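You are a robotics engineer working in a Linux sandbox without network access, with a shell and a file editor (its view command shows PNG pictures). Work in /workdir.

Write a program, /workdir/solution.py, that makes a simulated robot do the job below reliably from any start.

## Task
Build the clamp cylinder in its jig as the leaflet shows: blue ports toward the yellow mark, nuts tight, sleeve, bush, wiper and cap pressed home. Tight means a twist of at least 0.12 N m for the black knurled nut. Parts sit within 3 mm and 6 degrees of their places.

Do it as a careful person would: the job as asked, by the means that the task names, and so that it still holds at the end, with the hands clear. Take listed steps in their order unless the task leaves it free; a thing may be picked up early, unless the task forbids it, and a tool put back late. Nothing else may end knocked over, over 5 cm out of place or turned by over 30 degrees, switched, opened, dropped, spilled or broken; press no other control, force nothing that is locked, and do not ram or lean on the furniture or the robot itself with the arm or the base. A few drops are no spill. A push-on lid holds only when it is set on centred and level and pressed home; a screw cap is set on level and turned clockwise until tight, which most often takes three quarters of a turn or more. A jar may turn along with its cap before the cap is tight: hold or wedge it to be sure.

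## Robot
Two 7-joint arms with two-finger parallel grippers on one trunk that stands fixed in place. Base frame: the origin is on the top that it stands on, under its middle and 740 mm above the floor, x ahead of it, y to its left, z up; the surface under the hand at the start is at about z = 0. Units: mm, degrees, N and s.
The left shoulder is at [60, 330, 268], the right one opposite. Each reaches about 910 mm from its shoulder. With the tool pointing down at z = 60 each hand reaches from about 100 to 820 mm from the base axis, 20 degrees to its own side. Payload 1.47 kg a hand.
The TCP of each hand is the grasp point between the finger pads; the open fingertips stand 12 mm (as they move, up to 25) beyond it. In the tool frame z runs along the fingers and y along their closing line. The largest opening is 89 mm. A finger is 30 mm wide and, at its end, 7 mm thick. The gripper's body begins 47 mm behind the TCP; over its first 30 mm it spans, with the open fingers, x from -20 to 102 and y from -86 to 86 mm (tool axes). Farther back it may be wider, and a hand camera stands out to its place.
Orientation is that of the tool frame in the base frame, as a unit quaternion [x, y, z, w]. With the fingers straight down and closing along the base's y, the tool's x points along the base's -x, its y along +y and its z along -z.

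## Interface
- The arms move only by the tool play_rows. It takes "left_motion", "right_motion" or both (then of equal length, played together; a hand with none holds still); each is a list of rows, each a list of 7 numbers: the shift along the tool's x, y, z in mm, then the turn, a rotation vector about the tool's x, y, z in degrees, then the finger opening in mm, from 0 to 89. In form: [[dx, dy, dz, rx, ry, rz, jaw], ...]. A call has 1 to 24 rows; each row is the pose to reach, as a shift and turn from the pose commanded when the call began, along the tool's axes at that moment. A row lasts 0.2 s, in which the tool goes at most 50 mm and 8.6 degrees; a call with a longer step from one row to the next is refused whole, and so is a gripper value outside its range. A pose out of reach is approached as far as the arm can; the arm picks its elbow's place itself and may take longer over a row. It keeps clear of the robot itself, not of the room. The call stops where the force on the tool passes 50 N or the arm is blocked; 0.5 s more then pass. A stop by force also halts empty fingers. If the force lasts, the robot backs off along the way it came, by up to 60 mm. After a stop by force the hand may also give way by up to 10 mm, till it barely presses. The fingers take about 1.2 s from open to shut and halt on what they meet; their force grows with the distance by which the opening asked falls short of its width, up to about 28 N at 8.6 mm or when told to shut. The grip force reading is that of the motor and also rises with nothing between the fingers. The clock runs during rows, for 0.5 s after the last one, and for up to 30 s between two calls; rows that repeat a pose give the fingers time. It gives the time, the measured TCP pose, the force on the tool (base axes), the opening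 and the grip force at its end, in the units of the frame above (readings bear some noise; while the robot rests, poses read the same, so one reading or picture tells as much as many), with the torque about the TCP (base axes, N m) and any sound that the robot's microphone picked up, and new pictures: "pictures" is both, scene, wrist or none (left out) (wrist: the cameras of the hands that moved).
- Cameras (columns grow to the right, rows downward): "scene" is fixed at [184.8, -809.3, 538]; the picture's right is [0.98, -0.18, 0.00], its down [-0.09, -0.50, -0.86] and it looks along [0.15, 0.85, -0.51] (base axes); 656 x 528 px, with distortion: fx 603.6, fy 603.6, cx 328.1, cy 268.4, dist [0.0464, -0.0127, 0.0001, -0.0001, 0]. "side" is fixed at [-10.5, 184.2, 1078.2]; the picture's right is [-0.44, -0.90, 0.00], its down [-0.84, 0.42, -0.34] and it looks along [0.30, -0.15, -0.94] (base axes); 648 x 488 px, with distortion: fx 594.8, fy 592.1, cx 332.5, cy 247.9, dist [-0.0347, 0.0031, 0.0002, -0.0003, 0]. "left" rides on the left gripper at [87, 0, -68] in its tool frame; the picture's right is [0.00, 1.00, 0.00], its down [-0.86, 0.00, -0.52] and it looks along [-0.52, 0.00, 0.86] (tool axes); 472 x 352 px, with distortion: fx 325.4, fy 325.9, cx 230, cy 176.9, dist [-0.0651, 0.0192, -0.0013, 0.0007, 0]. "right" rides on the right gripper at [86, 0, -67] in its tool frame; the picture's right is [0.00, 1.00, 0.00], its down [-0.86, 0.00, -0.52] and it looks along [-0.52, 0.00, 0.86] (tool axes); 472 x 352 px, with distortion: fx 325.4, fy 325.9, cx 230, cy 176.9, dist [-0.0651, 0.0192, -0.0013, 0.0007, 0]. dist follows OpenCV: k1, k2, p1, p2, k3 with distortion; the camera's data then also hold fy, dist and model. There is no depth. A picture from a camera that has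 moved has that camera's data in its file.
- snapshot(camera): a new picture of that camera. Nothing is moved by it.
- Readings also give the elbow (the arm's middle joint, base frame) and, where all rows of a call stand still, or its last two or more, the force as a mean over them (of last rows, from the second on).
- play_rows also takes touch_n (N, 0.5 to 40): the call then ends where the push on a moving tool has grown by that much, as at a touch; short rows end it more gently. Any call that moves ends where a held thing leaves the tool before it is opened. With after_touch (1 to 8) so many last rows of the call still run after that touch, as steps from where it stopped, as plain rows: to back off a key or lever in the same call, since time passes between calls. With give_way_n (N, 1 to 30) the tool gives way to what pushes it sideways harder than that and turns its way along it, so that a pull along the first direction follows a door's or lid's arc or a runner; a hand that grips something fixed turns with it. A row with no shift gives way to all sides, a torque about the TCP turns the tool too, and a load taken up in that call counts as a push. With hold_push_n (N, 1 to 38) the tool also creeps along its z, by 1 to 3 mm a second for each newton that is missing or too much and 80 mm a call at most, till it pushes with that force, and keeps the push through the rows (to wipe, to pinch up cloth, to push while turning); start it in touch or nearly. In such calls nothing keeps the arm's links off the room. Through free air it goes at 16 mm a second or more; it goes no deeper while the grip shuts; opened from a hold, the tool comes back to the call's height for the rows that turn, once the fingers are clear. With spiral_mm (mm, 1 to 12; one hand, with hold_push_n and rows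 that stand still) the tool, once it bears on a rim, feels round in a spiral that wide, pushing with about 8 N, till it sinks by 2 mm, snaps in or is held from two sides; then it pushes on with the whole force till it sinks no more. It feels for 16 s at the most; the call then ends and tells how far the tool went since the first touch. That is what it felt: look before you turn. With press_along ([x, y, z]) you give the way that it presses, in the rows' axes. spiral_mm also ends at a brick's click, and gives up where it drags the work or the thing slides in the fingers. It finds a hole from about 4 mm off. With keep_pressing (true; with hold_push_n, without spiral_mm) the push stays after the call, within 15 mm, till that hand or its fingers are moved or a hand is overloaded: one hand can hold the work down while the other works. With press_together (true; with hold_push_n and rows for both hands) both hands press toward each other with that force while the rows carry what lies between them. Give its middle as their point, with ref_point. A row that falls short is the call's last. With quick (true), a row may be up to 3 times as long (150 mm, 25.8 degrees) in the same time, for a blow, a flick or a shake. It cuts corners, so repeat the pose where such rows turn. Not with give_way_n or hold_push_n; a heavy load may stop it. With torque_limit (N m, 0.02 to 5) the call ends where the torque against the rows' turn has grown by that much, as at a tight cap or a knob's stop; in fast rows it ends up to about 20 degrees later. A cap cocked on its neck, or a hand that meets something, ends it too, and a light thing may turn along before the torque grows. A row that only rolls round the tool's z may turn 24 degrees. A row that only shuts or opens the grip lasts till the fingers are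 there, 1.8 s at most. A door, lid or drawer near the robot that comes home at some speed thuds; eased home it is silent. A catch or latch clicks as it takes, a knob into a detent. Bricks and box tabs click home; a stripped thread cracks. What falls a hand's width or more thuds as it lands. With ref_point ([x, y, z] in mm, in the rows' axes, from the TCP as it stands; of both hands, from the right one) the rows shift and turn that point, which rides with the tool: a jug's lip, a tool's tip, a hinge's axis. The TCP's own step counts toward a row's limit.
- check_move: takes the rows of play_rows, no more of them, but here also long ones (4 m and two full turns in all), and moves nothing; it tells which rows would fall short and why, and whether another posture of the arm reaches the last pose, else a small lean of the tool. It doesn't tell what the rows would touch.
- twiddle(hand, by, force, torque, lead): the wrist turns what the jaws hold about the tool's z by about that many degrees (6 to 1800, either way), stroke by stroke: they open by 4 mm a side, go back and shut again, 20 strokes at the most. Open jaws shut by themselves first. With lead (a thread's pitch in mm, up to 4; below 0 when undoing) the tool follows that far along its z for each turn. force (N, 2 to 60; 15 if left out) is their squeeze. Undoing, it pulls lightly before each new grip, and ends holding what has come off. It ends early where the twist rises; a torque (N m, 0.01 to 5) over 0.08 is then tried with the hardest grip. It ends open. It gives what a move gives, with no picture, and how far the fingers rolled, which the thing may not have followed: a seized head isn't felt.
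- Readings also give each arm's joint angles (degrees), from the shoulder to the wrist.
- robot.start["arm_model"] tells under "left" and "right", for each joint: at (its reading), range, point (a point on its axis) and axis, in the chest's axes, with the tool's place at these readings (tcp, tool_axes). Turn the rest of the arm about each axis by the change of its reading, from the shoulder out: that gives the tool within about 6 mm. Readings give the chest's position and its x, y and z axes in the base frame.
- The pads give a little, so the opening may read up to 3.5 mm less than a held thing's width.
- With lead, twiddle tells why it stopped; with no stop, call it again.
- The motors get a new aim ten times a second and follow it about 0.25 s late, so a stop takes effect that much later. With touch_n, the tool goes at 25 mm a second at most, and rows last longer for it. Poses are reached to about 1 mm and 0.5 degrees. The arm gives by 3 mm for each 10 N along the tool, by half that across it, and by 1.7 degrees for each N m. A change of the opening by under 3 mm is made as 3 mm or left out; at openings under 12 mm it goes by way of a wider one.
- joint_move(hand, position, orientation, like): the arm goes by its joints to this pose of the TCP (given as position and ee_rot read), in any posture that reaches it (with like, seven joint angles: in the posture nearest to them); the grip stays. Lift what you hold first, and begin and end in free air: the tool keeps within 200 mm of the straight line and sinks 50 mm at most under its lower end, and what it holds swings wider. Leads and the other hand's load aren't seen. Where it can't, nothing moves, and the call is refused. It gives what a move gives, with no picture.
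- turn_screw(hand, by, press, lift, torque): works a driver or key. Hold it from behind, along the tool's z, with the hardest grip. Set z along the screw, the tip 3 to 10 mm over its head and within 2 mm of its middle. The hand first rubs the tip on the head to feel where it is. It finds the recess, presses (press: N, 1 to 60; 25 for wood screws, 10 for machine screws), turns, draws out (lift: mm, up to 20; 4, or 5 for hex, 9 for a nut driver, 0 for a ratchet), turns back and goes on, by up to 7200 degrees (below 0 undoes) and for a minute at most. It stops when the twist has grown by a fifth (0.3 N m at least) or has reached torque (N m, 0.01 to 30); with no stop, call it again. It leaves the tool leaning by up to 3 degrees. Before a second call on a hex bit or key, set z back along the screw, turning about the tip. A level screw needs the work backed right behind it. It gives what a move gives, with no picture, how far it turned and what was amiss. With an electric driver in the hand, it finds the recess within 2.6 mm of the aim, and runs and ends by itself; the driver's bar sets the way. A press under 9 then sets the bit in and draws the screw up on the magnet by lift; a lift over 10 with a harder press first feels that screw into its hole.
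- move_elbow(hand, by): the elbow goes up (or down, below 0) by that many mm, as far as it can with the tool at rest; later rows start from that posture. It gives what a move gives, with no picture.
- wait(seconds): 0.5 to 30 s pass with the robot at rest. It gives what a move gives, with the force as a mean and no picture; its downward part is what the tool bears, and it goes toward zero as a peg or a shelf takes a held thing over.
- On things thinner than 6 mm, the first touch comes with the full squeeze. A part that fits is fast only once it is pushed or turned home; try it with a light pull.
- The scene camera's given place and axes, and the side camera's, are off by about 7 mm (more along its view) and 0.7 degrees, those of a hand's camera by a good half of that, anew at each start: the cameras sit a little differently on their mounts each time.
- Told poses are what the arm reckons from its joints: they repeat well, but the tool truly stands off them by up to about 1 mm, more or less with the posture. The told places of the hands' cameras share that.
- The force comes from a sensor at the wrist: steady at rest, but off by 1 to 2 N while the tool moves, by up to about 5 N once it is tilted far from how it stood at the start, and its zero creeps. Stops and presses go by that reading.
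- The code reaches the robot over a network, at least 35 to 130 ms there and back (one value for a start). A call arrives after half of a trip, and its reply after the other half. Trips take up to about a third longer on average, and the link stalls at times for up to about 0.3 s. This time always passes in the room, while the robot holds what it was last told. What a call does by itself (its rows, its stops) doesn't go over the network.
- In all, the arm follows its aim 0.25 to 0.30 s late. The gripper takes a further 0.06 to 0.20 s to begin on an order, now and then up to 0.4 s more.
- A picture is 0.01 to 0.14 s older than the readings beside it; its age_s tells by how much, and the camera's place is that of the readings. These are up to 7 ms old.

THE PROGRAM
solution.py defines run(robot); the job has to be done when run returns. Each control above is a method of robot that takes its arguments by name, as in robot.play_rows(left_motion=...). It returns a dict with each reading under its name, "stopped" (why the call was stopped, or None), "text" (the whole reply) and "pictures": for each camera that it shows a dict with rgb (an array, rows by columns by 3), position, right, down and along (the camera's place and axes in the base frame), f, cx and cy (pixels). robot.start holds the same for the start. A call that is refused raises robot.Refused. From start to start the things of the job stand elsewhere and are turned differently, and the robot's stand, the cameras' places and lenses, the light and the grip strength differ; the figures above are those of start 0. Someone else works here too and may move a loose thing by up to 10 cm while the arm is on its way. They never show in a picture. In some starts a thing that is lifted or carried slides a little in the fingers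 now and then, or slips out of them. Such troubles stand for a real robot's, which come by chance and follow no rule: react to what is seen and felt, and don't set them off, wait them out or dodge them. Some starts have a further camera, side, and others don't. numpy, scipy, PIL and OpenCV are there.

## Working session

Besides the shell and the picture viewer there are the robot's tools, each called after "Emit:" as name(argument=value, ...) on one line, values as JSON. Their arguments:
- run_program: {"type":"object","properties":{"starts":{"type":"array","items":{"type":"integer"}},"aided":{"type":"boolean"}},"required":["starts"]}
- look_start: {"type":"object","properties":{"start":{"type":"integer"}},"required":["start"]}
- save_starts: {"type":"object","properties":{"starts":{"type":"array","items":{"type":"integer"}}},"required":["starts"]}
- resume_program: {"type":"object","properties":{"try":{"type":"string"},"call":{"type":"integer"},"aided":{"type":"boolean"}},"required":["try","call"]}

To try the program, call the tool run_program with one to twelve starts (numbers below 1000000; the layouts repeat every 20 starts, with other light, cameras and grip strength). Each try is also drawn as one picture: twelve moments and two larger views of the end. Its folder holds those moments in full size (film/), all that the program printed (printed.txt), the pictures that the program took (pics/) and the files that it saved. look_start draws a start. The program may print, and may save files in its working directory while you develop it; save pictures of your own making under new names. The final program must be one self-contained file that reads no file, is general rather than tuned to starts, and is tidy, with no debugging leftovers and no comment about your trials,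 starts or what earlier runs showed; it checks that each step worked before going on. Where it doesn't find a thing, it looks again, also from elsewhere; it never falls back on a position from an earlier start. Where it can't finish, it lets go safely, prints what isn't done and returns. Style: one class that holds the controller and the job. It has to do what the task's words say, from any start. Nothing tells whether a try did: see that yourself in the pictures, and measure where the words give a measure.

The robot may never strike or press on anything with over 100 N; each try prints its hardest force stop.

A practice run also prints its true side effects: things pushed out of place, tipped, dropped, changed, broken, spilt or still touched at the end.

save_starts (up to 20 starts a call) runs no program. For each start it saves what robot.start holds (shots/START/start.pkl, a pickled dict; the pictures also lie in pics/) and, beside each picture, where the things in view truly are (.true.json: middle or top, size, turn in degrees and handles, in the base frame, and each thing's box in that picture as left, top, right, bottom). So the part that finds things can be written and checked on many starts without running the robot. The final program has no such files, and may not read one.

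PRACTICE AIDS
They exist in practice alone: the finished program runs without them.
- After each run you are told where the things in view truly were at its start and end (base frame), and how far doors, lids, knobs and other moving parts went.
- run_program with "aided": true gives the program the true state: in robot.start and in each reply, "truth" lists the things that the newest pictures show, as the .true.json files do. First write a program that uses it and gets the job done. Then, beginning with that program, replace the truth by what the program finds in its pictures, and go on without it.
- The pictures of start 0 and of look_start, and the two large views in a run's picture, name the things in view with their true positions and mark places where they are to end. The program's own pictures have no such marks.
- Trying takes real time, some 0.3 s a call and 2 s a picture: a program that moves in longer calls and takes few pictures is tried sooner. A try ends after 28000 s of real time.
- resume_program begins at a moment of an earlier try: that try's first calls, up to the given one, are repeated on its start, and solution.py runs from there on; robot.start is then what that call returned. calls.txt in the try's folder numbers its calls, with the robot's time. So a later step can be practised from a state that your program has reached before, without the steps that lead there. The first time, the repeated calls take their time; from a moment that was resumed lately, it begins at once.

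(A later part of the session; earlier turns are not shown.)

```bash
cd /workdir; wc -l src/*.py; cat runs/056_start58/log.txt | tail -150 | cut -c1-260
```

```text
    35 src/10_head.py
   106 src/20_geometry.py
   207 src/30_camera.py
    32 src/35_fit.py
    96 src/40_jig.py
   473 src/45_parts.py
   253 src/50_planning.py
   289 src/60_class.py
   682 src/70_job.py
  2173 total
          feel->True to [576.1   8.4 130. ] t 1116.1 [576.2   8.5 130.8] e [0.1 0.1 0.8] F [-0.6, -0.9, -0.9] T [0.04, 0.01, -0.09] w 14.7 
        feel->True to [576.1   8.4 148. ] t 1117.4 [575.9   8.9 148.2] e [-0.2  0.5  0.2] F [-0.8, -0.7, -1.3] T [0.12, 0.04, -0.13] w 14.7 
    put_aside() t1117
          feel->False to [ 460.2 -107.    25.3] t 1128.2 [ 460.1 -107.    26.7] e [-0.1  0.1  1. ] F [0.8, -0.6, 2.3] T [-0.04, -0.05, 0.01] w 14.7 
  fetch(nut) t1131
    orient(nut@[ 454.9 -110.     7.8] z[-0.87, -0.5, 0.0]) t1131
    orient -> True cpu0.0
    choose_grasp(nut@[ 454.9 -110.     7.8] z[-0.87, -0.5, 0.0], fn) t1131
    choose_grasp -> grasp(right yaw-150 lean0 aside6 d5.8 o28 c0.6) cpu0.7
    pick(nut@[ 454.9 -110.     7.8] z[-0.87, -0.5, 0.0], grasp(right yaw-150 lean0 aside6 d5.8 o28 c0.6)) t1131
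      look 76 right nut[-21.3, 21.8, 122.0]t0 nut[-21.3, -22.2, 122.0]t0
      measure True nut@[ 454.9 -109.5    7.5] z[-0.87, -0.5, 0.0] m0.90 n47 err [99. 99. 99.]
      look 77 right nut[-21.3, 21.8, 122.0]t0 nut[-21.3, -22.2, 122.0]t0
      measure True nut@[ 454.6 -109.6    7.7] z[-0.87, -0.49, 0.0] m0.89 n61 err [99. 99. 99.]
          feel->True to [ 449.4 -112.5   27.2] t 1140.8 [ 448.7 -112.8   26.7] e [-0.7 -0.3 -0.5] F [-0.2, 0.5, 0.4] T [-0.09, -0.05, -0.01] w 27.9 
    pick -> True cpu0.1
  fetch -> True cpu0.9
  insert(nut) t1144
    SLIDE nut w 14.7 14.7 [0. 0. 0.] [0. 0. 0.]
          feel->False to [570.8   8.9 130. ] t 1155.6 [570.8   8.4 131.2] e [-0.1 -0.3  0.9] F [-0.2, -3.4, 0.1] T [0.04, -0.05, -0.16] w 14.7 
        feel->True to [570.9   8.7 148. ] t 1157.1 [570.1  10.1 148.5] e [-0.8  1.4  0.5] F [-0.8, -0.7, -1.1] T [0.08, 0.0, -0.12] w 14.7 
    put_aside() t1157
          feel->False to [ 449.8 -113.    25.5] t 1166.4 [ 449.7 -112.8   26.7] e [-0.1  0.1  0.9] F [-0.9, 0.0, 2.8] T [-0.1, 0.01, -0.01] w 14.7 
  fetch(nut) t1169
    orient(nut@[ 454.9 -109.8    7.8] z[0.86, 0.5, 0.0]) t1169
    orient -> True cpu0.0
    choose_grasp(nut@[ 454.9 -109.8    7.8] z[0.86, 0.5, 0.0], fn) t1169
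    choose_grasp -> grasp(right yaw210 lean0 aside-6 d5.8 o28 c0.6) cpu0.7
    pick(nut@[ 454.9 -109.8    7.8] z[0.86, 0.5, 0.0], grasp(right yaw210 lean0 aside-6 d5.8 o28 c0.6)) t1169
      look 78 right nut[-21.3, 21.8, 122.0]t0 nut[-21.3, -22.2, 122.0]t0
      measure True nut@[ 455.4 -109.4    7.5] z[0.86, 0.51, 0.0] m0.90 n46 err [99. 99. 99.]
      look 79 right nut[-21.3, 21.8, 122.0]t0 nut[-21.3, -22.2, 122.0]t0
      measure True nut@[ 454.9 -109.3    7.6] z[0.86, 0.5, 0.0] m0.89 n59 err [99. 99. 99.]
          feel->True to [ 460.1 -106.3   27.1] t 1180.4 [ 460.1 -106.5   27.1] e [ 0.  -0.2 -0. ] F [0.0, 0.3, 0.4] T [-0.08, -0.01, 0.0] w 27.9 
    pick -> True cpu0.1
  fetch -> True cpu0.8
  insert(nut) t1184
    SLIDE nut w 14.7 14.7 [0. 0. 0.] [0. 0. 0.]
          feel->True to [575.8   9.4 129.9] t 1193.0 [575.7   9.  129.8] e [-0.1 -0.4 -0.1] F [-0.8, -0.9, -0.8] T [0.03, 0.03, -0.13] w 14.7 
        feel->True to [575.8   9.4 147.9] t 1194.3 [575.9   9.2 148. ] e [ 0.1 -0.2  0.1] F [-0.9, -0.2, -0.7] T [0.02, 0.01, -0.13] w 14.7 
    put_aside() t1194
          feel->False to [ 460.1 -107.    25.7] t 1204.4 [ 460.2 -106.9   26.6] e [0.1 0.1 0.9] F [-0.5, 0.0, 2.7] T [-0.11, 0.04, -0.01] w 14.7 
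  fetch(nut) t1207
    orient(nut@[ 455.1 -109.9    7.8] z[-0.87, -0.5, 0.0]) t1207
    orient -> True cpu0.0
    choose_grasp(nut@[ 455.1 -109.9    7.8] z[-0.87, -0.5, 0.0], fn) t1207
    choose_grasp -> grasp(right yaw-150 lean0 aside6 d5.8 o28 c0.6) cpu0.8
    pick(nut@[ 455.1 -109.9    7.8] z[-0.87, -0.5, 0.0], grasp(right yaw-150 lean0 aside6 d5.8 o28 c0.6)) t1207
      look 80 right nut[-21.3, 21.8, 122.0]t0 nut[-21.3, -22.2, 122.0]t0
      measure True nut@[ 454.9 -109.4    7.5] z[-0.86, -0.51, 0.01] m0.90 n47 err [99. 99. 99.]
      look 81 right nut[-21.3, 21.8, 122.0]t0 nut[-21.3, -22.2, 122.0]t0
      measure True nut@[ 454.8 -109.6    7.6] z[-0.87, -0.49, -0.0] m0.85 n61 err [99. 99. 99.]
          feel->True to [ 449.6 -112.6   27.1] t 1216.9 [ 449.3 -112.7   27.3] e [-0.3 -0.1  0.2] F [0.0, 0.3, 0.3] T [-0.08, 0.0, 0.0] w 27.9 
    pick -> True cpu0.1
  fetch -> True cpu1.0
  insert(nut) t1220
    SLIDE nut w 14.7 14.7 [0. 0. 0.] [0. 0. 0.]
          feel->False to [570.8   8.4 130.4] t 1229.4 [570.9   7.8 138.8] e [-0.1  0.1  1. ] F [-0.8, -0.9, 1.8] T [0.07, 0.0, -0.02] w 14.7 
          feel->False to [570.8   9.7 130.4] t 1232.8 [571.   10.4 140.6] e [0.  0.2 1. ] F [-0.9, -0.8, 1.9] T [0.09, 0.01, -0.04] w 14.7 
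          feel->False to [570.8   7.1 130.4] t 1236.9 [570.9   7.2 131.3] e [0.1 0.1 0.9] F [-1.4, -1.3, 2.0] T [-0.03, 0.04, -0.07] w 14.7 
        feel->True to [570.8   7.1 148.4] t 1238.2 [570.2   6.9 148.5] e [-0.6 -0.2  0.1] F [-0.4, 0.1, -0.9] T [0.06, 0.0, -0.05] w 14.7 
    put_aside() t1238
          feel->False to [ 449.4 -113.2   26. ] t 1247.6 [ 449.4 -113.    27.4] e [0.  0.2 1. ] F [-0.7, 0.1, 2.6] T [-0.1, 0.02, -0.01] w 14.7 
  fetch(nut) t1251
    orient(nut@[ 454.9 -109.8    7.8] z[0.86, 0.51, 0.0]) t1251
    orient -> True cpu0.0
    choose_grasp(nut@[ 454.9 -109.8    7.8] z[0.86, 0.51, 0.0], fn) t1251
    choose_grasp -> grasp(right yaw210 lean0 aside-6 d5.8 o28 c0.6) cpu0.9
    pick(nut@[ 454.9 -109.8    7.8] z[0.86, 0.51, 0.0], grasp(right yaw210 lean0 aside-6 d5.8 o28 c0.6)) t1251
      look 82 right nut[-21.3, 21.8, 122.0]t0 nut[-21.3, -22.2, 122.0]t0
      measure True nut@[ 455.2 -109.5    7.5] z[0.86, 0.51, 0.0] m0.90 n45 err [99. 99. 99.]
      look 83 right nut[-21.3, 21.8, 122.0]t0 nut[-21.3, -22.2, 122.0]t0
      measure True nut@[ 455.2 -109.4    7.7] z[0.86, 0.51, -0.01] m0.92 n59 err [99. 99. 99.]
          feel->True to [ 460.4 -106.3   27.2] t 1260.4 [ 460.2 -106.7   27.2] e [-0.2 -0.4  0. ] F [0.3, 0.4, 0.3] T [-0.07, 0.04, -0.01] w 27.9 
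    pick -> True cpu0.2
  fetch -> True cpu1.0
  insert(nut) t1264
    SLIDE nut w 14.7 14.7 [0. 0. 0.] [0. 0. 0.]
          feel->False to [575.9   9.1 129.5] t 1273.6 [576.3   8.6 141.2] e [-0.2 -0.1  0.9] F [0.8, -1.5, 1.2] T [0.13, 0.02, -0.04] w 14.7 
          feel->True to [576.2   7.8 129.5] t 1276.6 [575.8   7.5 129.5] e [-0.4 -0.3 -0. ] F [-0.6, -1.1, -0.9] T [0.07, 0.03, -0.11] w 14.7 
        feel->True to [576.2   7.8 147.5] t 1277.9 [575.6   7.8 147.5] e [-0.6 -0.  -0. ] F [-0.4, -0.6, -1.2] T [0.1, 0.04, -0.07] w 14.7 
    put_aside() t1278
          feel->False to [ 459.8 -107.2   25.9] t 1287.9 [ 459.6 -107.3   27.5] e [-0.1 -0.   0.9] F [-0.5, 0.0, 3.0] T [-0.09, 0.05, -0.02] w 14.7 
  fetch(nut) t1291
    orient(nut@[ 454.8 -110.1    7.8] z[-0.86, -0.5, 0.0]) t1291
    orient -> True cpu0.0
    choose_grasp(nut@[ 454.8 -110.1    7.8] z[-0.86, -0.5, 0.0], fn) t1291
    choose_grasp -> grasp(right yaw-150 lean0 aside6 d5.8 o28 c0.6) cpu0.9
    pick(nut@[ 454.8 -110.1    7.8] z[-0.86, -0.5, 0.0], grasp(right yaw-150 lean0 aside6 d5.8 o28 c0.6)) t1291
      look 84 right nut[-21.3, 21.8, 122.0]t0 nut[-21.3, -22.2, 122.0]t0
      measure True nut@[ 454.7 -110.     7.5] z[-0.87, -0.5, 0.0] m0.90 n47 err [99. 99. 99.]
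      look 85 right nut[-21.3, 21.8, 122.0]t0 nut[-21.3, -22.2, 122.0]t0
      measure True nut@[ 454.3 -109.8    7.7] z[-0.86, -0.51, -0.0] m0.92 n61 err [99. 99. 99.]
          feel->True to [ 449.1 -112.8   27.1] t 1300.4 [ 449.3 -112.7   27.6] e [0.2 0.1 0.5] F [0.1, 0.4, 0.4] T [-0.07, 0.02, -0.01] w 27.9 
    pick -> True cpu0.2
  fetch -> True cpu1.0
  insert(nut) t1304
    SLIDE nut w 14.7 14.7 [0. 0. 0.] [0. 0. 0.]
          feel->False to [570.9   8.2 129.9] t 1313.3 [571.1   8.  138.9] e [ 0.1 -0.   1. ] F [-0.8, -1.1, 1.4] T [0.08, 0.01, -0.02] w 14.7 
          feel->False to [570.9   9.5 129.9] t 1316.8 [570.9   9.9 140.2] e [0.  0.1 0.9] F [-0.6, -0.6, 1.9] T [0.1, 0.01, -0.02] w 14.7 
          feel->False to [570.9   6.9 129.9] t 1320.8 [570.7   7.  131.1] e [-0.1  0.1  1. ] F [-0.8, -0.5, 2.1] T [0.03, 0.05, 0.03] w 14.7 
        feel->True to [570.8   6.9 147.9] t 1322.1 [570.9   6.4 147.8] e [ 0.1 -0.5 -0.1] F [-0.3, -0.3, -1.1] T [0.1, 0.01, -0.03] w 14.7 
    put_aside() t1322
          feel->False to [ 449.9 -112.9   26.2] t 1331.6 [ 450.4 -112.8   27.1] e [0.5 0.1 0.9] F [-0.6, -0.1, 3.0] T [-0.06, 0.03, 0.0] w 14.7 
  fetch(nut) t1335
    orient(nut@[ 455.5 -109.8    7.8] z[0.86, 0.5, 0.0]) t1335
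    orient -> True cpu0.0
    choose_grasp(nut@[ 455.5 -109.8    7.8] z[0.86, 0.5, 0.0], fn) t1335
    choose_grasp -> grasp(right yaw210 lean0 aside-6 d5.8 o28 c0.6) cpu0.8
    pick(nut@[ 455.5 -109.8    7.8] z[0.86, 0.5, 0.0], grasp(right yaw210 lean0 aside-6 d5.8 o28 c0.6)) t1335
      look 86 right nut[-21.3, 21.8, 122.0]t0 nut[-21.3, -22.2, 122.0]t0
      measure True nut@[ 455.5 -109.7    7.6] z[0.86, 0.51, 0.0] m0.90 n45 err [99. 99. 99.]
      look 87 right nut[-21.3, 21.8, 122.0]t0 nut[-21.3, -22.2, 122.0]t0
      measure True nut@[ 455.4 -109.8    7.6] z[0.87, 0.5, -0.0] m0.92 n58 err [99. 99. 99.]
          feel->True to [ 460.6 -106.8   27.1] t 1344.4 [ 460.2 -106.3   26.8] e [-0.4  0.5 -0.3] F [0.2, 0.4, 0.4] T [-0.08, 0.02, -0.01] w 27.9 
    pick -> True cpu0.1
  fetch -> True cpu1.0
  insert(nut) t1348
      REFUSED joint_move it found no way there; nothing moved
    SLIDE nut w 14.7 14.7 [0. 0. 0.] [0. 0. 0.]
          feel->False to [575.8   9.4 130.1] t 1357.8 [575.9   9.1 141.2] e [ 0. -0.  1.] F [-0.5, -1.4, 1.7] T [0.02, 0.01, -0.03] w 14.7 
          feel->False to [576.1   8.2 130.1] t 1361.3 [575.9   8.8 140.6] e [-0.   0.1  0.9] F [-1.1, -1.2, 1.8] T [0.06, 0.05, -0.06] w 14.7 
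          feel->False to [575.5  10.7 130.1] t 1364.7 [576.    9.7 141.9] e [ 0.3 -0.2  1.2] F [-0.5, -1.5, 1.4] T [0.02, 0.02, -0.08] w 14.7 
          feel->False to [577.    9.8 130.1] t 1368.3 [577.1  10.4 142.2] e [0.1 0.1 0.9] F [-1.1, -1.0, 2.0] T [0.08, 0.04, -0.11] w 14.7 
          feel->False to [574.6   9.1 130.1] t 1372.0 [574.8   8.6 141.1] e [-0.1 -0.   0.9] F [1.6, -1.5, 1.8] T [0.09, 0.0, -0.12] w 14.7 
          feel->True to [576.5   6.9 130.1] t 1375.0 [576.4   7.6 129.6] e [-0.1  0.7 -0.5] F [-0.6, -0.1, -0.7] T [0.01, 0.02, -0.06] w 14.7 
        feel->True to [576.5   6.9 148.1] t 1376.3 [576.3   7.6 147.1] e [-0.2  0.7 -1. ] F [-0.3, -0.3, -0.6] T [0.0, 0.01, -0.04] w 14.7 
    put_aside() t1376
          feel->False to [ 460.2 -107.    25.6] t 1386.5 [ 460.2 -106.8   26.9] e [-0.1  0.   0.9] F [0.5, 1.3, 2.8] T [-0.04, 0.06, -0.01] w 14.7 
  fetch(nut) t1389
    orient(nut@[ 454.9 -109.7    7.8] z[-0.87, -0.49, 0.0]) t1389
    orient -> True cpu0.0
    choose_grasp(nut@[ 454.9 -109.7    7.8] z[-0.87, -0.49, 0.0], fn) t1389
    choose_grasp -> grasp(right yaw-150 lean0 aside6 d5.8 o28 c0.6) cpu0.7
    pick(nut@[ 454.9 -109.7    7.8] z[-0.87, -0.49, 0.0], grasp(right yaw-150 lean0 aside6 d5.8 o28 c0.6)) t1389
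      look 88 right nut[-21.3, 21.8, 122.0]t0 nut[-21.3, -22.2, 122.0]t0
      measure True nut@[ 455.  -109.8    7.5] z[-0.87, -0.5, 0.01] m0.90 n47 err [99. 99. 99.]
      look 89 right nut[-21.3, 21.8, 122.0]t0 nut[-21.3, -22.2, 122.0]t0
      measure True nut@[ 455.  -109.6    7.7] z[-0.87, -0.49, -0.0] m0.92 n61 err [99. 99. 99.]
          feel->True to [ 449.7 -112.6   27.2] t 1398.9 [ 449.8 -112.7   27.4] e [ 0.1 -0.1  0.2] F [-0.1, 0.2, 0.9] T [-0.04, -0.02, -0.01] w 27.9 
    pick -> True cpu0.1
  fetch -> True cpu0.9
  insert(nut) t1402
    SLIDE nut w 14.7 14.7 [0. 0. 0.] [0. 0. 0.]
          feel->False to [570.8   8.5 130.1] t 1411.5 [571.    8.  139.3] e [0.  0.1 1.1] F [-1.0, -0.6, 1.9] T [0.01, 0.01, -0.06] w 14.7 
          feel->False to [570.8   9.8 130.1] t 1414.9 [571.   10.5 140.2] e [ 0.1 -0.   0.8] F [-0.5, -0.5, 1.9] T [0.1, 0.0, 0.01] w 14.7 
          feel->False to [570.8   7.2 130.1] t 1419.0 [570.9   7.2 131.2] e [ 0.1 -0.   1. ] F [-1.5, -0.7, 2.5] T [0.0, 0.08, -0.14] w 14.7 
        feel->True to [570.8   7.2 148.1] t 1420.3 [570.6   6.9 148.2] e [-0.2 -0.3  0.1] F [-0.6, 0.3, -0.7] T [0.01, -0.02, -0.08] w 14.7 
    put_aside() t1420
          feel->False to [ 449.7 -113.1   25.8] t 1429.8 [ 450.2 -112.8   27.1] e [0.6 0.2 0.9] F [-1.2, 0.8, 3.3] T [-0.09, 0.03, -0.02] w 14.7 
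```

```bash
cd /workdir; cat src/70_job.py
```

```text
    # ------------------------------------------------------------ keeping track of the bench

    def arm_bases(self):
        return ([prism(self.arms[hand].point[0], 0, 0, 0, 68, 0, 60) for hand in HANDS]
                + [prism(self.arms[hand].point[0], 0, 0, 0, 60, 0, 200) for hand in HANDS]
                + [prism((20, 0), 0, 0, 0, 58, 0, 200)])

    def things(self, without=None):
        """The solids of everything that stands on the bench."""
        parts = [part for part in self.loose + self.built if part is not without]
        return self.furniture.floors + self.furniture.solids + [s for part in parts for s in solids_of(part)]

    def obstacles(self, without=None):
        return self.things(without) + self.arm_bases()

    def missing(self):
        """How many parts of each name have not been located."""
        known = [part.name for part in self.loose + self.built + [self.held] if part and part is not self.unseen]
        return {name: kind.count - known.count(name) for name, kind in PARTS.items()}

    def add_parts(self, views, *window):
        """Takes note of the missing parts that the views show; doubtful ones get a closer look."""
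        wanted, has_fallen = self.missing(), bool(window)
        # A ring may have fallen onto another one.
        known = [part for part in self.loose if wanted["nut"] or wanted[part.name] or not PARTS[part.name].is_ring]
        known = self.arm_bases() + [solid for part in known + self.built for solid in solids_of(part)]
        found = find_parts(views, wanted, self.furniture, known, *window, has_fallen=has_fallen)
        for part in found:
            part.at_start, part.views = not has_fallen, best_views(views, part.position) * has_fallen
            settled = refit(best_views(views, part.position), part, self.furniture.floors)
            if settled.match > part.match - 0.15:
                part.position, part.axes = settled.position, settled.axes
        self.loose += found
        for part in found:
            if part.quality < 0.95 or has_fallen:
                view = self.look_closer(part)
                if view and not self.measure(part, view):
                    self.loose.remove(part)
                    self.furniture.spots.append(prism(part.position, 0, 0, 0, 4, *[part.position[2]] * 2))

    def look_closer(self, part):
        """A close picture of a part, from another side than the last one."""
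        seen_from = bearing(part.position - part.views[-1].origin) if part.views else 90 * len(part.failures)
        return (self.look_at(part.position, 240, leans=(0, 15, -15), yaws=seen_from + np.arange(60, 301, 15))
                or self.look_at(part.position, 280, leans=(15, 0, 31, -15, -30, 50)))

    def take_stock(self):
        self.views = self.survey()
        self.furniture = find_furniture(self.views, self.jig)
        plan = Plan(self.views, (100, -600), (700, 600), 5.0)
        self.bare = plan.points[ndimage.uniform_filter(plan.layer("wood", 0), 9) > 0.9]
        self.add_parts(self.views)
        self.search(self.jig.middle, lambda: not any(self.missing().values()))

    def search(self, near, satisfied):
        """Looks for missing parts from more and more places, round a point first."""
        spots = [self.on_jig(x, y) for x in (-250, -60, 130, 320) for y in range(-600, 601, 200)]
        spots = [at_height(near, 0)] * 2 + sorted(spots, key=lambda spot: apart(spot, near))
        views = []
        for k, spot in enumerate(spot for spot in spots if spot[0] > 0):
            if satisfied():
                return
            side = np.arange(0, 180, 15) + 180 * (k % 2)
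            view = (self.look_at(spot, 330, leans=(15, 31, 0, -15), yaws=side)
                    or self.look_at(spot, 440, leans=(0, 15, 31, -15, 50)))
            if view:
                views.append(view)
                self.add_parts(views[-4:], spot[:2] - 260, spot[:2] + 260)

    def measure(self, part, view, may_be_hidden=False):
        """Refines a loose part's pose from a close view; tells whether it is there."""
        views, floors = copies([view]), self.furniture.floors
        hide_solids(views, self.furniture.spots[:6], 1.0)
        found = refit(views, part, floors)
        lie, doubt = lie_of(part.axes), 0.15
        least = 0.13 if is_faint(part.name, lie) else 0.3
        if (part.views or found.match < least + 0.1) and not may_be_hidden:
            way = "either" if "either" in PARTS[part.name].patterns else "upright" if lie or is_askew(part) else "fallen"
            yaw = bearing(part.axes[:, 0 if lie else 2])
            other = settle(part.views[-2:] + views, part.name, way, part.position, yaw, floors, True)
            if other and other.match > found.match + (-doubt if part.views else doubt):
                found = other
        self.last_fit = found
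        if found.match < least or found.seen < 12:
            return may_be_hidden
        if abs(found.axes[:, 2] @ part.axes[:, 2]) < 0.7:
            part.oriented, part.either_end = False, part.name in EITHER_END
        elif found.axes[:, 2] @ part.axes[:, 2] < 0 and -1 not in PARTS[part.name].outlines:
            found.axes = found.axes @ FLIP
        part.position, part.axes, part.views = found.position, found.axes, part.views and part.views + views
        return True

    def orient(self, part):
        """Turns a part's axes toward a cover's port, or the cap's open end; tells whether that was found."""
        kind = PARTS[part.name]
        if part.oriented or not (kind.period or part.name == "cap"):
            return True
        views = list(part.views or self.views * part.at_start)
        turns = ([turn_z(90 * quarter) for quarter in range(4)] if kind.period
                 else [np.eye(3), FLIP])
        for attempt in range(len(turns) + 2):
            verdicts = [shows_mark(views, part, part.axes @ turn) for turn in turns]
            if True in verdicts or (verdicts.count(None) == 1 and (attempt or len(turns) == 2)):
                part.axes = part.axes @ turns[verdicts.index(True in verdicts or None)]
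                part.oriented = True
                break
            unseen = [turn for turn, verdict in zip(turns, verdicts) if verdict is None] or turns
            middle, normal = marked_face(part, part.axes @ unseen[attempt % len(unseen)])
            view = self.look_at(middle, 230, leans=(0, -15, 15, -30), yaws=bearing(-normal) + np.arange(-45, 46, 15))
            if view and not self.measure(part, view):
                self.lose_sight_of(part)
                break
            views += [view] if view else []
        return part.oriented

    # ------------------------------------------------------------ planning

    def free_seats(self, step):
        """The step's part as it can come to sit; a cover's x runs through its port."""
        taken = [part.corner for part in self.built]
        corners = [corner for corner in map(tuple, TIE_RODS) if corner not in taken] if step.name == "nut" else [(0, 0, 0)]
        return [Record(name=step.name, position=self.on_jig(*corner) + UP * (step.foot + PARTS[step.name].height / 2),
                       axes=turn_z(self.jig.yaw + 180), corner=corner) for corner in corners]

    def seen_by(self, hand, point):
        """A point of the jig as that hand finds it."""
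        return point + self.jig_by[hand] - self.jig.middle

    def ways_to_seat(self, held, step, without=None):
        """The ways to let go of the held part over its place in the cylinder."""
        releases = []
        for seat in self.free_seats(step):
            if PARTS[step.name].period:
                frames = [seat.axes @ held.axes.T]
            else:
                frames = [frame for end in ((1, -1) if held.either_end else (1,))
                          for frame in frames_for(held, end, self.jig.yaw + np.arange(0, 360, 15))]
            for release in list_releases(held, frames, seat.position, self.obstacles(without), step.drops):
                release.seat = seat
                releases.append(release)
        return releases

    def ways_aside(self, held, lie, near, without=None):
        """The ways to set the held part down with that lie on a free piece of the bench."""
        kind, solids = PARTS[held.name], self.obstacles(without)[1:]
        room = np.minimum(distances(self.bare, solids).min(1), np.linalg.norm(self.bare - self.jig.middle, axis=1) - 90)
        room = room - max(kind.radius, 0 if lie else kind.height / 2)
        shoulders = np.array([self.arms[hand].point[0] for hand in HANDS])
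        spans = np.linalg.norm(self.bare[:, None] - shoulders, axis=2)
        costs = (np.maximum(75 - room, 0) / 20 + np.linalg.norm(self.bare - near, axis=1) / 400
                 + np.maximum(spans.max(1) - 620, 0) / 150 + np.maximum(300 - spans.min(1), 0) / 50)
        costs[room < 15] = np.inf
        releases = []
        for _ in range(4):
            spot, cost = self.bare[costs.argmin()], costs.min()
            costs[np.linalg.norm(self.bare - spot, axis=1) < 70] = np.inf
            middle = spot + UP * (kind.height / 2 if lie else kind.radius)
            for release in list_releases(held, frames_for(held, lie, range(0, 360, 30)), middle,
                                         self.obstacles(without), (0, 2, 5, 8, 11)):
                release.cost += cost
                releases.append(release)
        return releases

    def in_reach(self, hand, stations, without=None):
        """The stations that the hand reaches, each with its posture and whole cost, the best first."""
        if not stations:
            return []
        costs, postures = reach_costs(self.arms[hand], stations, self.things(without))
        options = [Record(**{**vars(station), "hand": hand, "posture": posture, "cost": station.cost + cost})
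                   for station, cost, posture in zip(stations, costs, postures) if np.isfinite(station.cost + cost)]
        return sorted(options, key=lambda option: option.cost)

    def choose_grasp(self, part, onward, spare=False):
        """The best grasp of a part from which `onward(held)` has a way to go on; None if there is none."""
        distinct = {}
        for grasp in list_grasps(part, self.furniture.floors, self.obstacles(part), spare):
            distinct.setdefault((grasp.yaw, grasp.lean, grasp.aside), grasp)
        grasps = [grasp for hand in HANDS for grasp in self.in_reach(hand, list(distinct.values()), part)]
        for grasp in grasps:
            grasp.cost += self.doubt(grasp.hand, grasp.posture)
            grasp.cost += sum(0.7 * (hand == grasp.hand) + 3 * (abs(wrap(yaw - grasp.yaw)) < 20 and lean == grasp.lean)
                              for hand, yaw, lean in part.failures)
        best, least, onward_costs = None, np.inf, {}
        round_and_upright = abs(part.axes[2, 2]) > 0.99 and not PARTS[part.name].period
        for grasp in sorted(grasps, key=lambda grasp: grasp.cost):
            if best and grasp.cost > least - min(onward_costs.values()) + 1:
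                break
            key = (grasp.hand, grasp.lean, grasp.aside, 0 if round_and_upright else grasp.yaw)
            if key not in onward_costs:
                held = held_as(part, grasp.position, grasp.axes, grasp.closed)
                onward_costs[key] = min([release.cost + self.doubt(grasp.hand, release.posture)
                                         for release in self.in_reach(grasp.hand, onward(held), part)] + [np.inf])
            if grasp.cost + onward_costs[key] < least:
                best, least = grasp, grasp.cost + onward_costs[key]
        return best

    # ------------------------------------------------------------ picking and setting down

    def lose_sight_of(self, part):
        """Looks for a part that isn't where it was."""
        self.loose.remove(part)
        self.look_for(part)
        for other in self.loose:
            if other.name == part.name and apart(other.position, part.position) < 8:
                other.failures = part.failures

    def pick(self, part, grasp):
        """Takes a part, measuring it again on the way down; tells whether the hand holds it."""
        hand, point = grasp.hand, grip_point(part)
        near = max(40, max(solid[7] for solid in solids_of(part)) + 20 - point[2] + grasp.depth)
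        lengthwise = 0 if lie_of(part.axes) and not is_askew(part) else 2
        planned_yaw, planned_rise = grasp.yaw - bearing(part.axes[:, lengthwise]), math.asin(0.999 * part.axes[2, 2])
        part.failures.append((hand, grasp.yaw, grasp.lean))
        for height in (near + 55, near):
            position, axes = grasp_pose(part, grasp)
            if height > near and grasp.lean < -20:
                view = self.look_at(point, 220, [hand], (0, -15, 15))
            elif height > near or grasp.lean < -20:
                if not self.come_down(hand, position + UP * height, axes, grasp.posture):
                    return False
                view = self.look(hand)
            else:
                self.jaw[hand] = grasp.opening
                self.move(hand, position + UP * height, axes, step=20)
                view = self.look(hand)
            if view and not self.measure(part, view, grasp.lean < -20 and height == near):
                self.lose_sight_of(part)
                return False
            yaw, grasp.yaw = grasp.yaw, planned_yaw + bearing(part.axes[:, lengthwise])
            if (np.linalg.norm(grip_point(part) - point) > 6 or abs(wrap(grasp.yaw - yaw)) > 20
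                    or abs(math.asin(0.999 * part.axes[2, 2]) - planned_rise) > 0.15):
                part.failures.pop()
                return False
        position, axes = grasp_pose(part, grasp)
        self.grip(hand, grasp.opening)
        self.move(hand, position + UP * 25, axes, step=10)
        swing = finger_reach(grasp.closed) - finger_reach(grasp.opening)
        self.feel(hand, position - UP * grasp.flat * (swing + 4), 3.0 if grasp.flat else 5.0)
        if self.pose(hand)[0][2] - position[2] > (0 if grasp.flat else 2.5):
            return False
        if grasp.flat:
            self.move(hand, self.pose(hand)[0] + UP * (0.3 + swing / 2))
        _, width, _, squeeze = grip_for(part)
        self.grip(hand, squeeze)
        self.move(hand)
        if not (squeeze + 0.5 if part.name == "gasket" else width - 6) < self.opening(hand) < grasp.width + 2.5:
            self.grip(hand, grasp.opening + 6)
            return False
        self.held = held_as(part, *self.pose(hand), self.opening(hand))
        self.held.position[1] = 0
        vars(self.held).update(hand=hand, oriented=part.oriented, came_from=part.position, lie=lie_of(part.axes))
        self.loose.remove(part)
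        self.held.first_seen = self.see_held()
        self.shift(hand, UP * 15, step=8)
        return True

    def see_held(self):
        """The pose in which the hand's camera sees a large part held along the fingers; None for any other."""
        held = self.held
        if held.name not in ("end cover", "piston rod", "rod cover") or held.axes[2, 2] > -0.8:
< truncated lines 261-376 >
..., 0))
            view = self.look_closer(part)
            if view and not self.measure(part, view):
                self.lose_sight_of(part)
        return False

    # ------------------------------------------------------------ putting parts in

    def lower(self, hand, goal, slack):
        """Lowers the held part, feeling round for the way where it is held up; gives how far above the goal it ends."""
        across = self.aim[hand][1][:, 1]
        ahead = np.cross(across, UP)
        centre, lowest, tries = np.array(goal), np.inf, 0
        target = centre
        while tries < len(FEELS):
            rest = self.force(hand)
            self.feel(hand, target)
            left = self.pose(hand)[0][2] - goal[2]
            if left < slack:
                break
            if left < lowest - 3:
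                centre, lowest, tries = target, left, 0
            push = at_height(self.force(hand) - rest, 0)
            if np.linalg.norm(push) > 2 and tries < 4:
                target = target + 0.7 * unit(push)
            else:
                target = centre + FEELS[tries][0] * ahead + FEELS[tries][1] * across
            tries += 1
            self.shift(hand, UP * 3)
            self.move(hand, at_height(target, self.aim[hand][0][2]))
        return left

    def insert(self, step):
        """Puts the held part into its place and lets go; gives its seat, or None where it had to be put aside."""
        held, hand = self.held, self.held.hand
        rise = step.entry - step.foot
        release = self.go_over(self.in_reach(hand, self.ways_to_seat(held, step)), lambda way: rise + 22 - way.drop)
        if release is None:
            return self.put_aside()
        if (release.axes @ held.axes)[2, 2] < 0:
            held.axes, held.lie = held.axes @ FLIP, -held.lie
        self.follow_slide()
        seat = release.seat
        axes = squared(release.axes, held, seat)
        home = self.seen_by(hand, seat.position) - axes @ held.position
        self.move(hand, home + UP * (rise + 5), axes, step=10)
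        left = self.lower(hand, home + UP * (release.drop - 2 * (release.drop == 0)), step.slack)
        wrong_end = step.name == "nut" and left < 2.3  # only one end of a nut catches on the thread
        if left >= step.slack or wrong_end:
            self.feel(hand, at_height(self.aim[hand][0], home[2] + rise + 5), 15.0, 6.0)
            if wrong_end:
                held.axes, held.lie, held.either_end = held.axes @ FLIP, -held.lie, False
            return self.put_aside()
        self.let_go(release.opening)
        self.shift(hand, UP * 12, step=6)
        return seat

    def sight(self, step, seat):
        """The pose of a part in the cylinder, seen from low down; None where it does not show there."""
        kind, leans = PARTS[seat.name], (-35, -25, -15, 0)
        view = (kind.period and self.look_at(seat.position, 230, leans=leans, yaws=self.jig.yaw + np.arange(-45, 46, 15))
                or self.look_at(seat.position, 230, leans=leans, yaws=self.jig.yaw + np.arange(0, 360, 90)))
        if view is None:
            return None
        home = self.seen_by(view.camera, seat.position)

        def best(guesses, spread):
            return max((fit_part([view], seat.name, home + shift, axes, spread) for shift, axes in guesses),
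                       key=lambda found: found.match)

        rises = (0, NUT_CAUGHT - seat.position[2]) if step.name == "nut" else (0,)
        found = best([(UP * rise, seat.axes) for rise in rises], (1, 1, 0.7, 1, 1, 2 * bool(kind.period)))
        self.last_fit = [found]
        if kind.is_ring and not step.pressed:
            hangs = [(10, 4.5, 3)] if seat.name == "gasket" else [(24, 7, 1.5), (9, 4, 0.5)]
            cocked = best([(UP * rise + off * heading(low), lying(low, tilt - 90))
                           for tilt, rise, off in hangs for low in range(0, 360, 45)], (1.5, 1.5, 1.5, 4, 4, 0))
            self.last_fit.append(cocked)
            found = cocked if cocked.match > found.match + 0.1 and cocked.tilt > 5 else found
        if not shows_in_place(view, found):
            found = best([(UP * rise, seat.axes) for rise in np.arange(6, step.entry - step.foot + 4, 4)],
                         (2, 2, 1.5, 3, 3, 3 * bool(kind.period)))
            self.last_fit.append(found)
            found.amiss = True
            return found if found.match > 0.55 else None
        uncaught = step.name == "nut" and found.position[2] < (NUT_CAUGHT + seat.position[2]) / 2
        found.amiss = uncaught or (kind.period and shows_mark([view], found, found.axes) is False)
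        return found

    def nudge(self, ring, seat):
        """Frees a ring that hangs askew on a boss by pushing its low side in with the slanted fingertips.

        On the rod's taller hub that side is also lifted, so that the other slips off, and then pressed down.
        """
        low, kind, is_gasket = bearing(ring.axes[:, 2]), PARTS[seat.name], seat.name == "gasket"
        poses = []
        for azimuth in self.jig.yaw + np.arange(0, 360, 90):
            corner = seat.position + (kind.radius + 6) * heading(azimuth) + UP * (2.5 if is_gasket else -1.5)
            poses += [(corner - axes @ [edge, 0, finger_reach(0)], axes, 0, (wrap(azimuth - low) / 25) ** 2)
                      for axes, edge in ((tool_axes(azimuth + 180, -30), -15), (tool_axes(azimuth, 30), 15))]
        station = self.station(poses)
        hand, inward = station.hand, -unit(at_height(station.position - seat.position, 0))
        self.feel(hand, station.position, 3.0)
        self.feel(hand, self.aim[hand][0] + 8.5 * inward, 2.0, 1.5)
        if not is_gasket:
            self.feel(hand, self.aim[hand][0] + 0.5 * inward + 6.5 * UP, 6.0, 1.5)
        self.shift(hand, -5 * inward, step=2.5)
        self.shift(hand, UP * 14, step=7)
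        if not is_gasket:
            self.feel(hand, station.position + 10.5 * inward + 20 * UP, 3.0)
            self.feel(hand, station.position + 10.5 * inward + 7 * UP, 3.0, 2.0)
        self.shift(hand, UP * 15, step=8)

    def sits(self, step, seat):
        """Looks at a part that has gone into the cylinder and levels it; tells whether it is in its place."""
        self.built.append(seat)
        for _ in range(5):
            found = self.sight(step, seat)
            if found is None:
                self.unseen = seat
                self.look_for(seat)
                is_elsewhere, self.unseen = not self.missing()[seat.name], None
                if is_elsewhere:
                    self.built.remove(seat)
                else:
                    self.doubts.append(f"the {seat.name} was not seen in its place")
                return not is_elsewhere
            if found.amiss:
                self.built.remove(seat)
                self.loose.append(loose_part(seat.name, found.position, found.axes))
                if step.name == "nut" and found.position[2] < NUT_CAUGHT:
                    self.loose[-1].axes, self.loose[-1].either_end = found.axes @ FLIP, False
                return False
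            if found.tilt < 5:
                return True
            self.nudge(found, seat)
        self.doubts.append(f"the {seat.name} did not lie flat")
        return True

    def seat_below(self, step, part):
        """The free seat over which a part has left the fingers, if there is one."""
        seats = [seat for seat in self.free_seats(step) if apart(seat.position, part.position) < 12]
        return seats[0] if seats and part.name == step.name else None

    # ------------------------------------------------------------ pressing and screwing

    def station(self, poses):
        """Brings whichever hand suits best over one of the (position, axes, opening, cost) poses; gives that one."""
        options = []
        for hand in HANDS:
            stations = [Record(position=self.seen_by(hand, position), axes=axes, opening=opening,
                               cost=cost + 0.5 * (hand in self.parked)) for position, axes, opening, cost in poses]
            for station in stations:
                gap = clearance(GRIPPER_BODY, station.position[None], station.axes[None], self.obstacles())
                station.cost += crowding(gap)[0]
            options += self.in_reach(hand, stations)
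        option = self.go_over(options, lambda option: max(30, 195 - option.position[2]))
        if option is None:
            raise Unfinished("the cylinder could not be reached")
        self.grip(option.hand, option.opening)
        return option

    def push_down(self, hand, force):
        """Presses straight down for a moment, giving way to the sides."""
        axes = self.aim[hand][1]
        self.call("play_rows", **{f"{hand}_motion": [[0, 0, 0, 0, 0, 0, self.jaw[hand]]] * 8}, hold_push_n=force,
                  press_along=(axes.T @ -UP).tolist(), give_way_n=1)

    def press_home(self, step, snaps_before):
        """Presses a part down with the fingertips until it snaps in."""
        top = self.on_jig(0, 0, step.foot + PARTS[step.name].height + 1.2)
        if step.name == "sleeve":
            frames = [tool_axes(self.jig.yaw + turn, -35) for turn in range(45, 360, 90)]
            poses = [(top - axes @ [14, 0, finger_reach(13.5) - 1], axes, 13.5, 0) for axes in frames]
        else:
            opening = 0 if step.name == "cap" else 14
            poses = [(top + UP * finger_reach(opening), tool_axes(self.jig.yaw + turn), opening, 0)
                     for turn in range(0, 360, 90)]
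        for _ in range(3):
            if self.snaps > snaps_before:
                return
            station = self.station(poses)
            hand = station.hand
            self.feel(hand, station.position + UP * 6, 3.0)
            self.feel(hand, station.position - UP * 4, 3.0, 1.5)
            for force in (10, 18, 26, 34):
                if self.snaps == snaps_before:
                    self.push_down(hand, force)
            self.aim[hand] = self.pose(hand)
            self.shift(hand, UP * 14, step=5)
            self.aim[hand] = self.pose(hand)
            self.grip(hand, station.opening + 10)
            self.feel(hand, self.aim[hand][0] + UP * 20, 6.0, 5.0)
        if self.snaps == snaps_before:
            raise Unfinished(f"the {step.name} did not snap home")

    def over_nut(self, nut, height):
        """Brings open fingers down round a nut whose middle is at that height; gives the hand."""
        tangent = bearing(nut.position - self.jig.middle)
        position = at_height(nut.position, height + 21)
        station = self.station([(position, tool_axes(tangent + turn), 22, 0) for turn in (0, 180)])
        if not self.feel(station.hand, station.position):
            raise Unfinished("the fingers did not get round a nut")
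        return station.hand

    def roll(self, hand, angle, **options):
        """Rolls the tool clockwise, following the thread."""
        position, axes = self.aim[hand]
        shares = np.arange(1, math.ceil(abs(angle) / 23.9) + 1) / math.ceil(abs(angle) / 23.9)
        return self.play(hand, [(position, axes @ turn_z(angle * share)) for share in shares], **options)

    def run_down(self, nut):
        """Spins a nut down until it nearly bears on the cover."""
        hand = self.over_nut(nut, NUT_CAUGHT)
        self.roll(hand, -60)
        stroke = ([[0, 0, 0, 0, 0, 0, 13]] + [[0, 0, k / 15, 0, 0, 24 * k, 13] for k in (1, 2, 3, 4, 5, 5)]
                  + [[0, 0, 1 / 3, 0, 0, 24 * k, 21] for k in (5, 4, 3, 2, 1, 0)])
        for _ in range(17):
            if self.call("play_rows", **{f"{hand}_motion": stroke}, torque_limit=0.08)["stopped"]:
                break
        self.aim[hand] = self.pose(hand)
        self.grip(hand, 22)
        self.shift(hand, UP * 25, step=10)

    def tighten(self, nut):
        """Turns a nut until the twist is well over what is asked; gives how far it still went."""
        hand, rolled = self.over_nut(nut, nut.position[2] + 0.5), 0
        for _ in range(5):
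            reply = self.call("twiddle", hand=hand, by=540, force=15, torque=0.2, lead=1)
            rolled += reply.get("fingers rolled", 0)
            if "torque asked for" in str(reply["stopped"]):
                break
        else:
            raise Unfinished("a nut did not get tight")
        self.aim[hand] = self.pose(hand)
        self.grip(hand, 22)
        self.shift(hand, UP * 25, step=10)
        return rolled

    def tighten_all(self):
        """Tightens the nuts crosswise, and goes round again as long as one of them gives."""
        nuts = [part for corner in TIE_RODS for part in self.built if part.corner == tuple(corner)]
        for _ in range(3):
            if max([self.tighten(nut) for nut in nuts]) < 40:
                return

    # ------------------------------------------------------------ the job

    def install(self, step):
        for _ in range(14):
            snaps = self.snaps
            try:
                seat = self.fetch(step) and self.insert(step)
            except Lost:
                part = self.lost_part()
                seat = self.seat_below(step, part) or self.look_for(part)
            if seat and self.sits(step, seat):
                break
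        else:
            raise Unfinished(f"the {step.name} could not be put in")
        if step.pressed:
            self.press_home(step, snaps)
        if step.name == "nut":
            self.run_down(self.built[-1])
            if [part.name for part in self.built].count("nut") == 4:
                self.tighten_all()

    def build(self):
        self.take_stock()
        self.clear_jig()
        for step in STEPS:
            self.install(step)
            self.done += 1

    def let_go_safely(self):
        """Sets down what a hand still holds, if need be where it came from."""
        try:
            self.put_aside()
        except Unfinished:
            held, hand = self.held, self.held.hand
            axes = self.aim[hand][1]
            self.rise(hand)
            self.move(hand, at_height(held.came_from - axes @ held.position, self.aim[hand][0][2]))
            self.feel(hand, at_height(self.aim[hand][0], 0))
            self.let_go(held.width + 10)

    def run(self):
        """Does the job, leaves the hands clear of it, and tells what is not done."""
        try:
            self.build()
        except (Unfinished, self.robot.Refused) as reason:
            print(f"Stopped: {reason}. Not done: {', '.join(step.name for step in STEPS[self.done:])}.")
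        try:
            if self.held:
                self.let_go_safely()
        except Lost:
            print(f"The {self.lost_part().name} slipped out of the fingers.")
        for hand in HANDS:
            self.park(hand)
        for doubt in self.doubts:
            print(f"In doubt: {doubt}.")
        if self.done == len(STEPS):
            print("The cylinder is built.")


def run(robot):
    CylinderBuilder(robot).run()
```

```bash
cd /workdir; sed -n 255,380p src/70_job.py
```

```text
        return True

    def see_held(self):
        """The pose in which the hand's camera sees a large part held along the fingers; None for any other."""
        held = self.held
        if held.name not in ("end cover", "piston rod", "rod cover") or held.axes[2, 2] > -0.8:
            return None
        spread = (2, 0.5, 3, 1, 3, 3 * bool(PARTS[held.name].period))
        guess = getattr(held, "first_seen", None) or held
        found = fit([in_tool_frame(self.look(held.hand))], outlines_of(held.name, 1), guess.position, guess.axes,
                    spread, (14, 7, 3, 2))
        return found if found.match > 0.45 else None

    def follow_slide(self):
        """Takes account of how far the held part has slid in the fingers since it was gripped."""
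        held, before = self.held, self.held.first_seen
        now = before and self.see_held()
        if now:
            turn = Rotation.from_matrix(now.axes @ before.axes.T)
            if np.linalg.norm(now.position - before.position) > 3 or turn.magnitude() > 0.045:
                held.position, held.axes = held.position + now.position - before.position, turn.as_matrix() @ held.axes
                held.first_seen = now

    def lost_part(self):
        """Gives the part that has left the fingers, at the place where it did."""
        held, self.held = self.held, None
        position, axes = self.pose(held.hand)
        return loose_part(held.name, position + axes @ held.position, axes @ held.axes)

    def look_for(self, part):
        self.search(part.position, lambda: not self.missing()[part.name])

    def let_go(self, opening):
        """Opens the hand; gives the part at the place where it was let go."""
        held, part = self.held, self.lost_part()
        part.either_end, part.oriented = held.either_end, held.oriented
        self.grip(held.hand, opening)
        self.move(held.hand)
        return part

    def put_aside(self):
        """Sets the held part down on the bench."""
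        held, hand = self.held, self.held.hand
        for lie in next_lies(held.name, held.lie):
            release = self.go_over(self.in_reach(hand, self.ways_aside(held, lie, held.came_from)), lambda _: 20)
            if release:
                break
        else:
            raise Unfinished(f"no free place was found for the {held.name}")
        self.feel(hand, release.position - UP * 1.5, 3.0)
        part = self.let_go(release.opening)
        part.position, part.axes = laid_down(part, self.furniture.floors)
        self.loose.append(part)
        self.shift(hand, UP * 20, step=10)

    def grasp_to_move(self, part):
        grasps = (self.choose_grasp(part, lambda held: self.ways_aside(held, lie, part.position, part), spare=True)
                  for lie in next_lies(part.name, lie_of(part.axes)))
        return next(filter(None, grasps), None)

    def move_aside(self, part):
        """Moves a loose part to a free place; tells whether there was a way to try it."""
        grasp = self.grasp_to_move(part)
        try:
            if grasp and self.pick(part, grasp):
                self.put_aside()
        except Lost:
            self.look_for(self.lost_part())
        return grasp is not None

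    def free_up(self, part):
        """Moves a neighbour that keeps the hand off a part; tells whether there was one."""
        for other in sorted(self.loose, key=lambda other: apart(other.position, part.position)):
            if other is not part and apart(other.position, part.position) < 150:
                self.loose.remove(other)
                helps = self.grasp_to_move(part)
                self.loose.append(other)
                if helps and self.move_aside(other):
                    return True
        return False

    def shielded(self, part):
        """Whether the cylinder would cover a loose part, or leave no easy way to take it."""
        if distances(self.jig.middle, solids_of(part)).min() < 62:
            return True
        if part.name == "end cover" or apart(part.position, self.jig.middle) > 200:
            return False
        fixed = self.furniture.floors + self.furniture.solids + self.arm_bases()
        grasps = list_grasps(part, self.furniture.floors, fixed + [prism(self.jig.middle, self.jig.yaw, 29, 29, 2, 0, 159)])
        return not any(option.cost < 3 for hand in HANDS for option in self.in_reach(hand, grasps[:150], part))

    def clear_jig(self):
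        """Takes away the parts that lie on the jig or so near that the cylinder would shield them."""
        judged = {}
        for _ in range(24):
            judged.update({part: self.shielded(part) for part in self.loose if part not in judged})
            in_the_way = sorted((part for part in self.loose if judged[part] and len(part.failures) < 4),
                                key=lambda part: (len(part.failures), -part.position[2]))
            if not any(map(self.move_aside, in_the_way)) and not any(map(self.free_up, in_the_way)):
                break
        if any(distances(self.jig.middle, solids_of(part)).min() < 43 for part in self.loose):
            raise Unfinished("the jig could not be cleared")

    def fetch(self, step):
        """Gets the step's part into a hand so that it can be put in; tells whether that is done."""
        if not any(part.name == step.name for part in self.loose):
            self.search(self.jig.middle, lambda: any(part.name == step.name for part in self.loose))
        parts = sorted((part for part in self.loose if part.name == step.name),
                       key=lambda part: (len(part.failures), part.either_end, apart(part.position, self.jig.middle)))
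        if not parts:
            raise Unfinished(f"the {step.name} was not found")
        for part in parts:
            if PARTS[part.name].period and lie_of(part.axes) < 1:
                continue
            grasp = self.orient(part) and self.choose_grasp(part, lambda held: self.ways_to_seat(held, step, part))
            if part not in self.loose:
                return False
            if grasp:
                return self.pick(part, grasp)
        if not any(map(self.move_aside, parts)) and not any(map(self.free_up, parts)):
            part = parts[0]
            part.failures.append((None, 0, 0))
            view = self.look_closer(part)
            if view and not self.measure(part, view):
                self.lose_sight_of(part)
        return False
```

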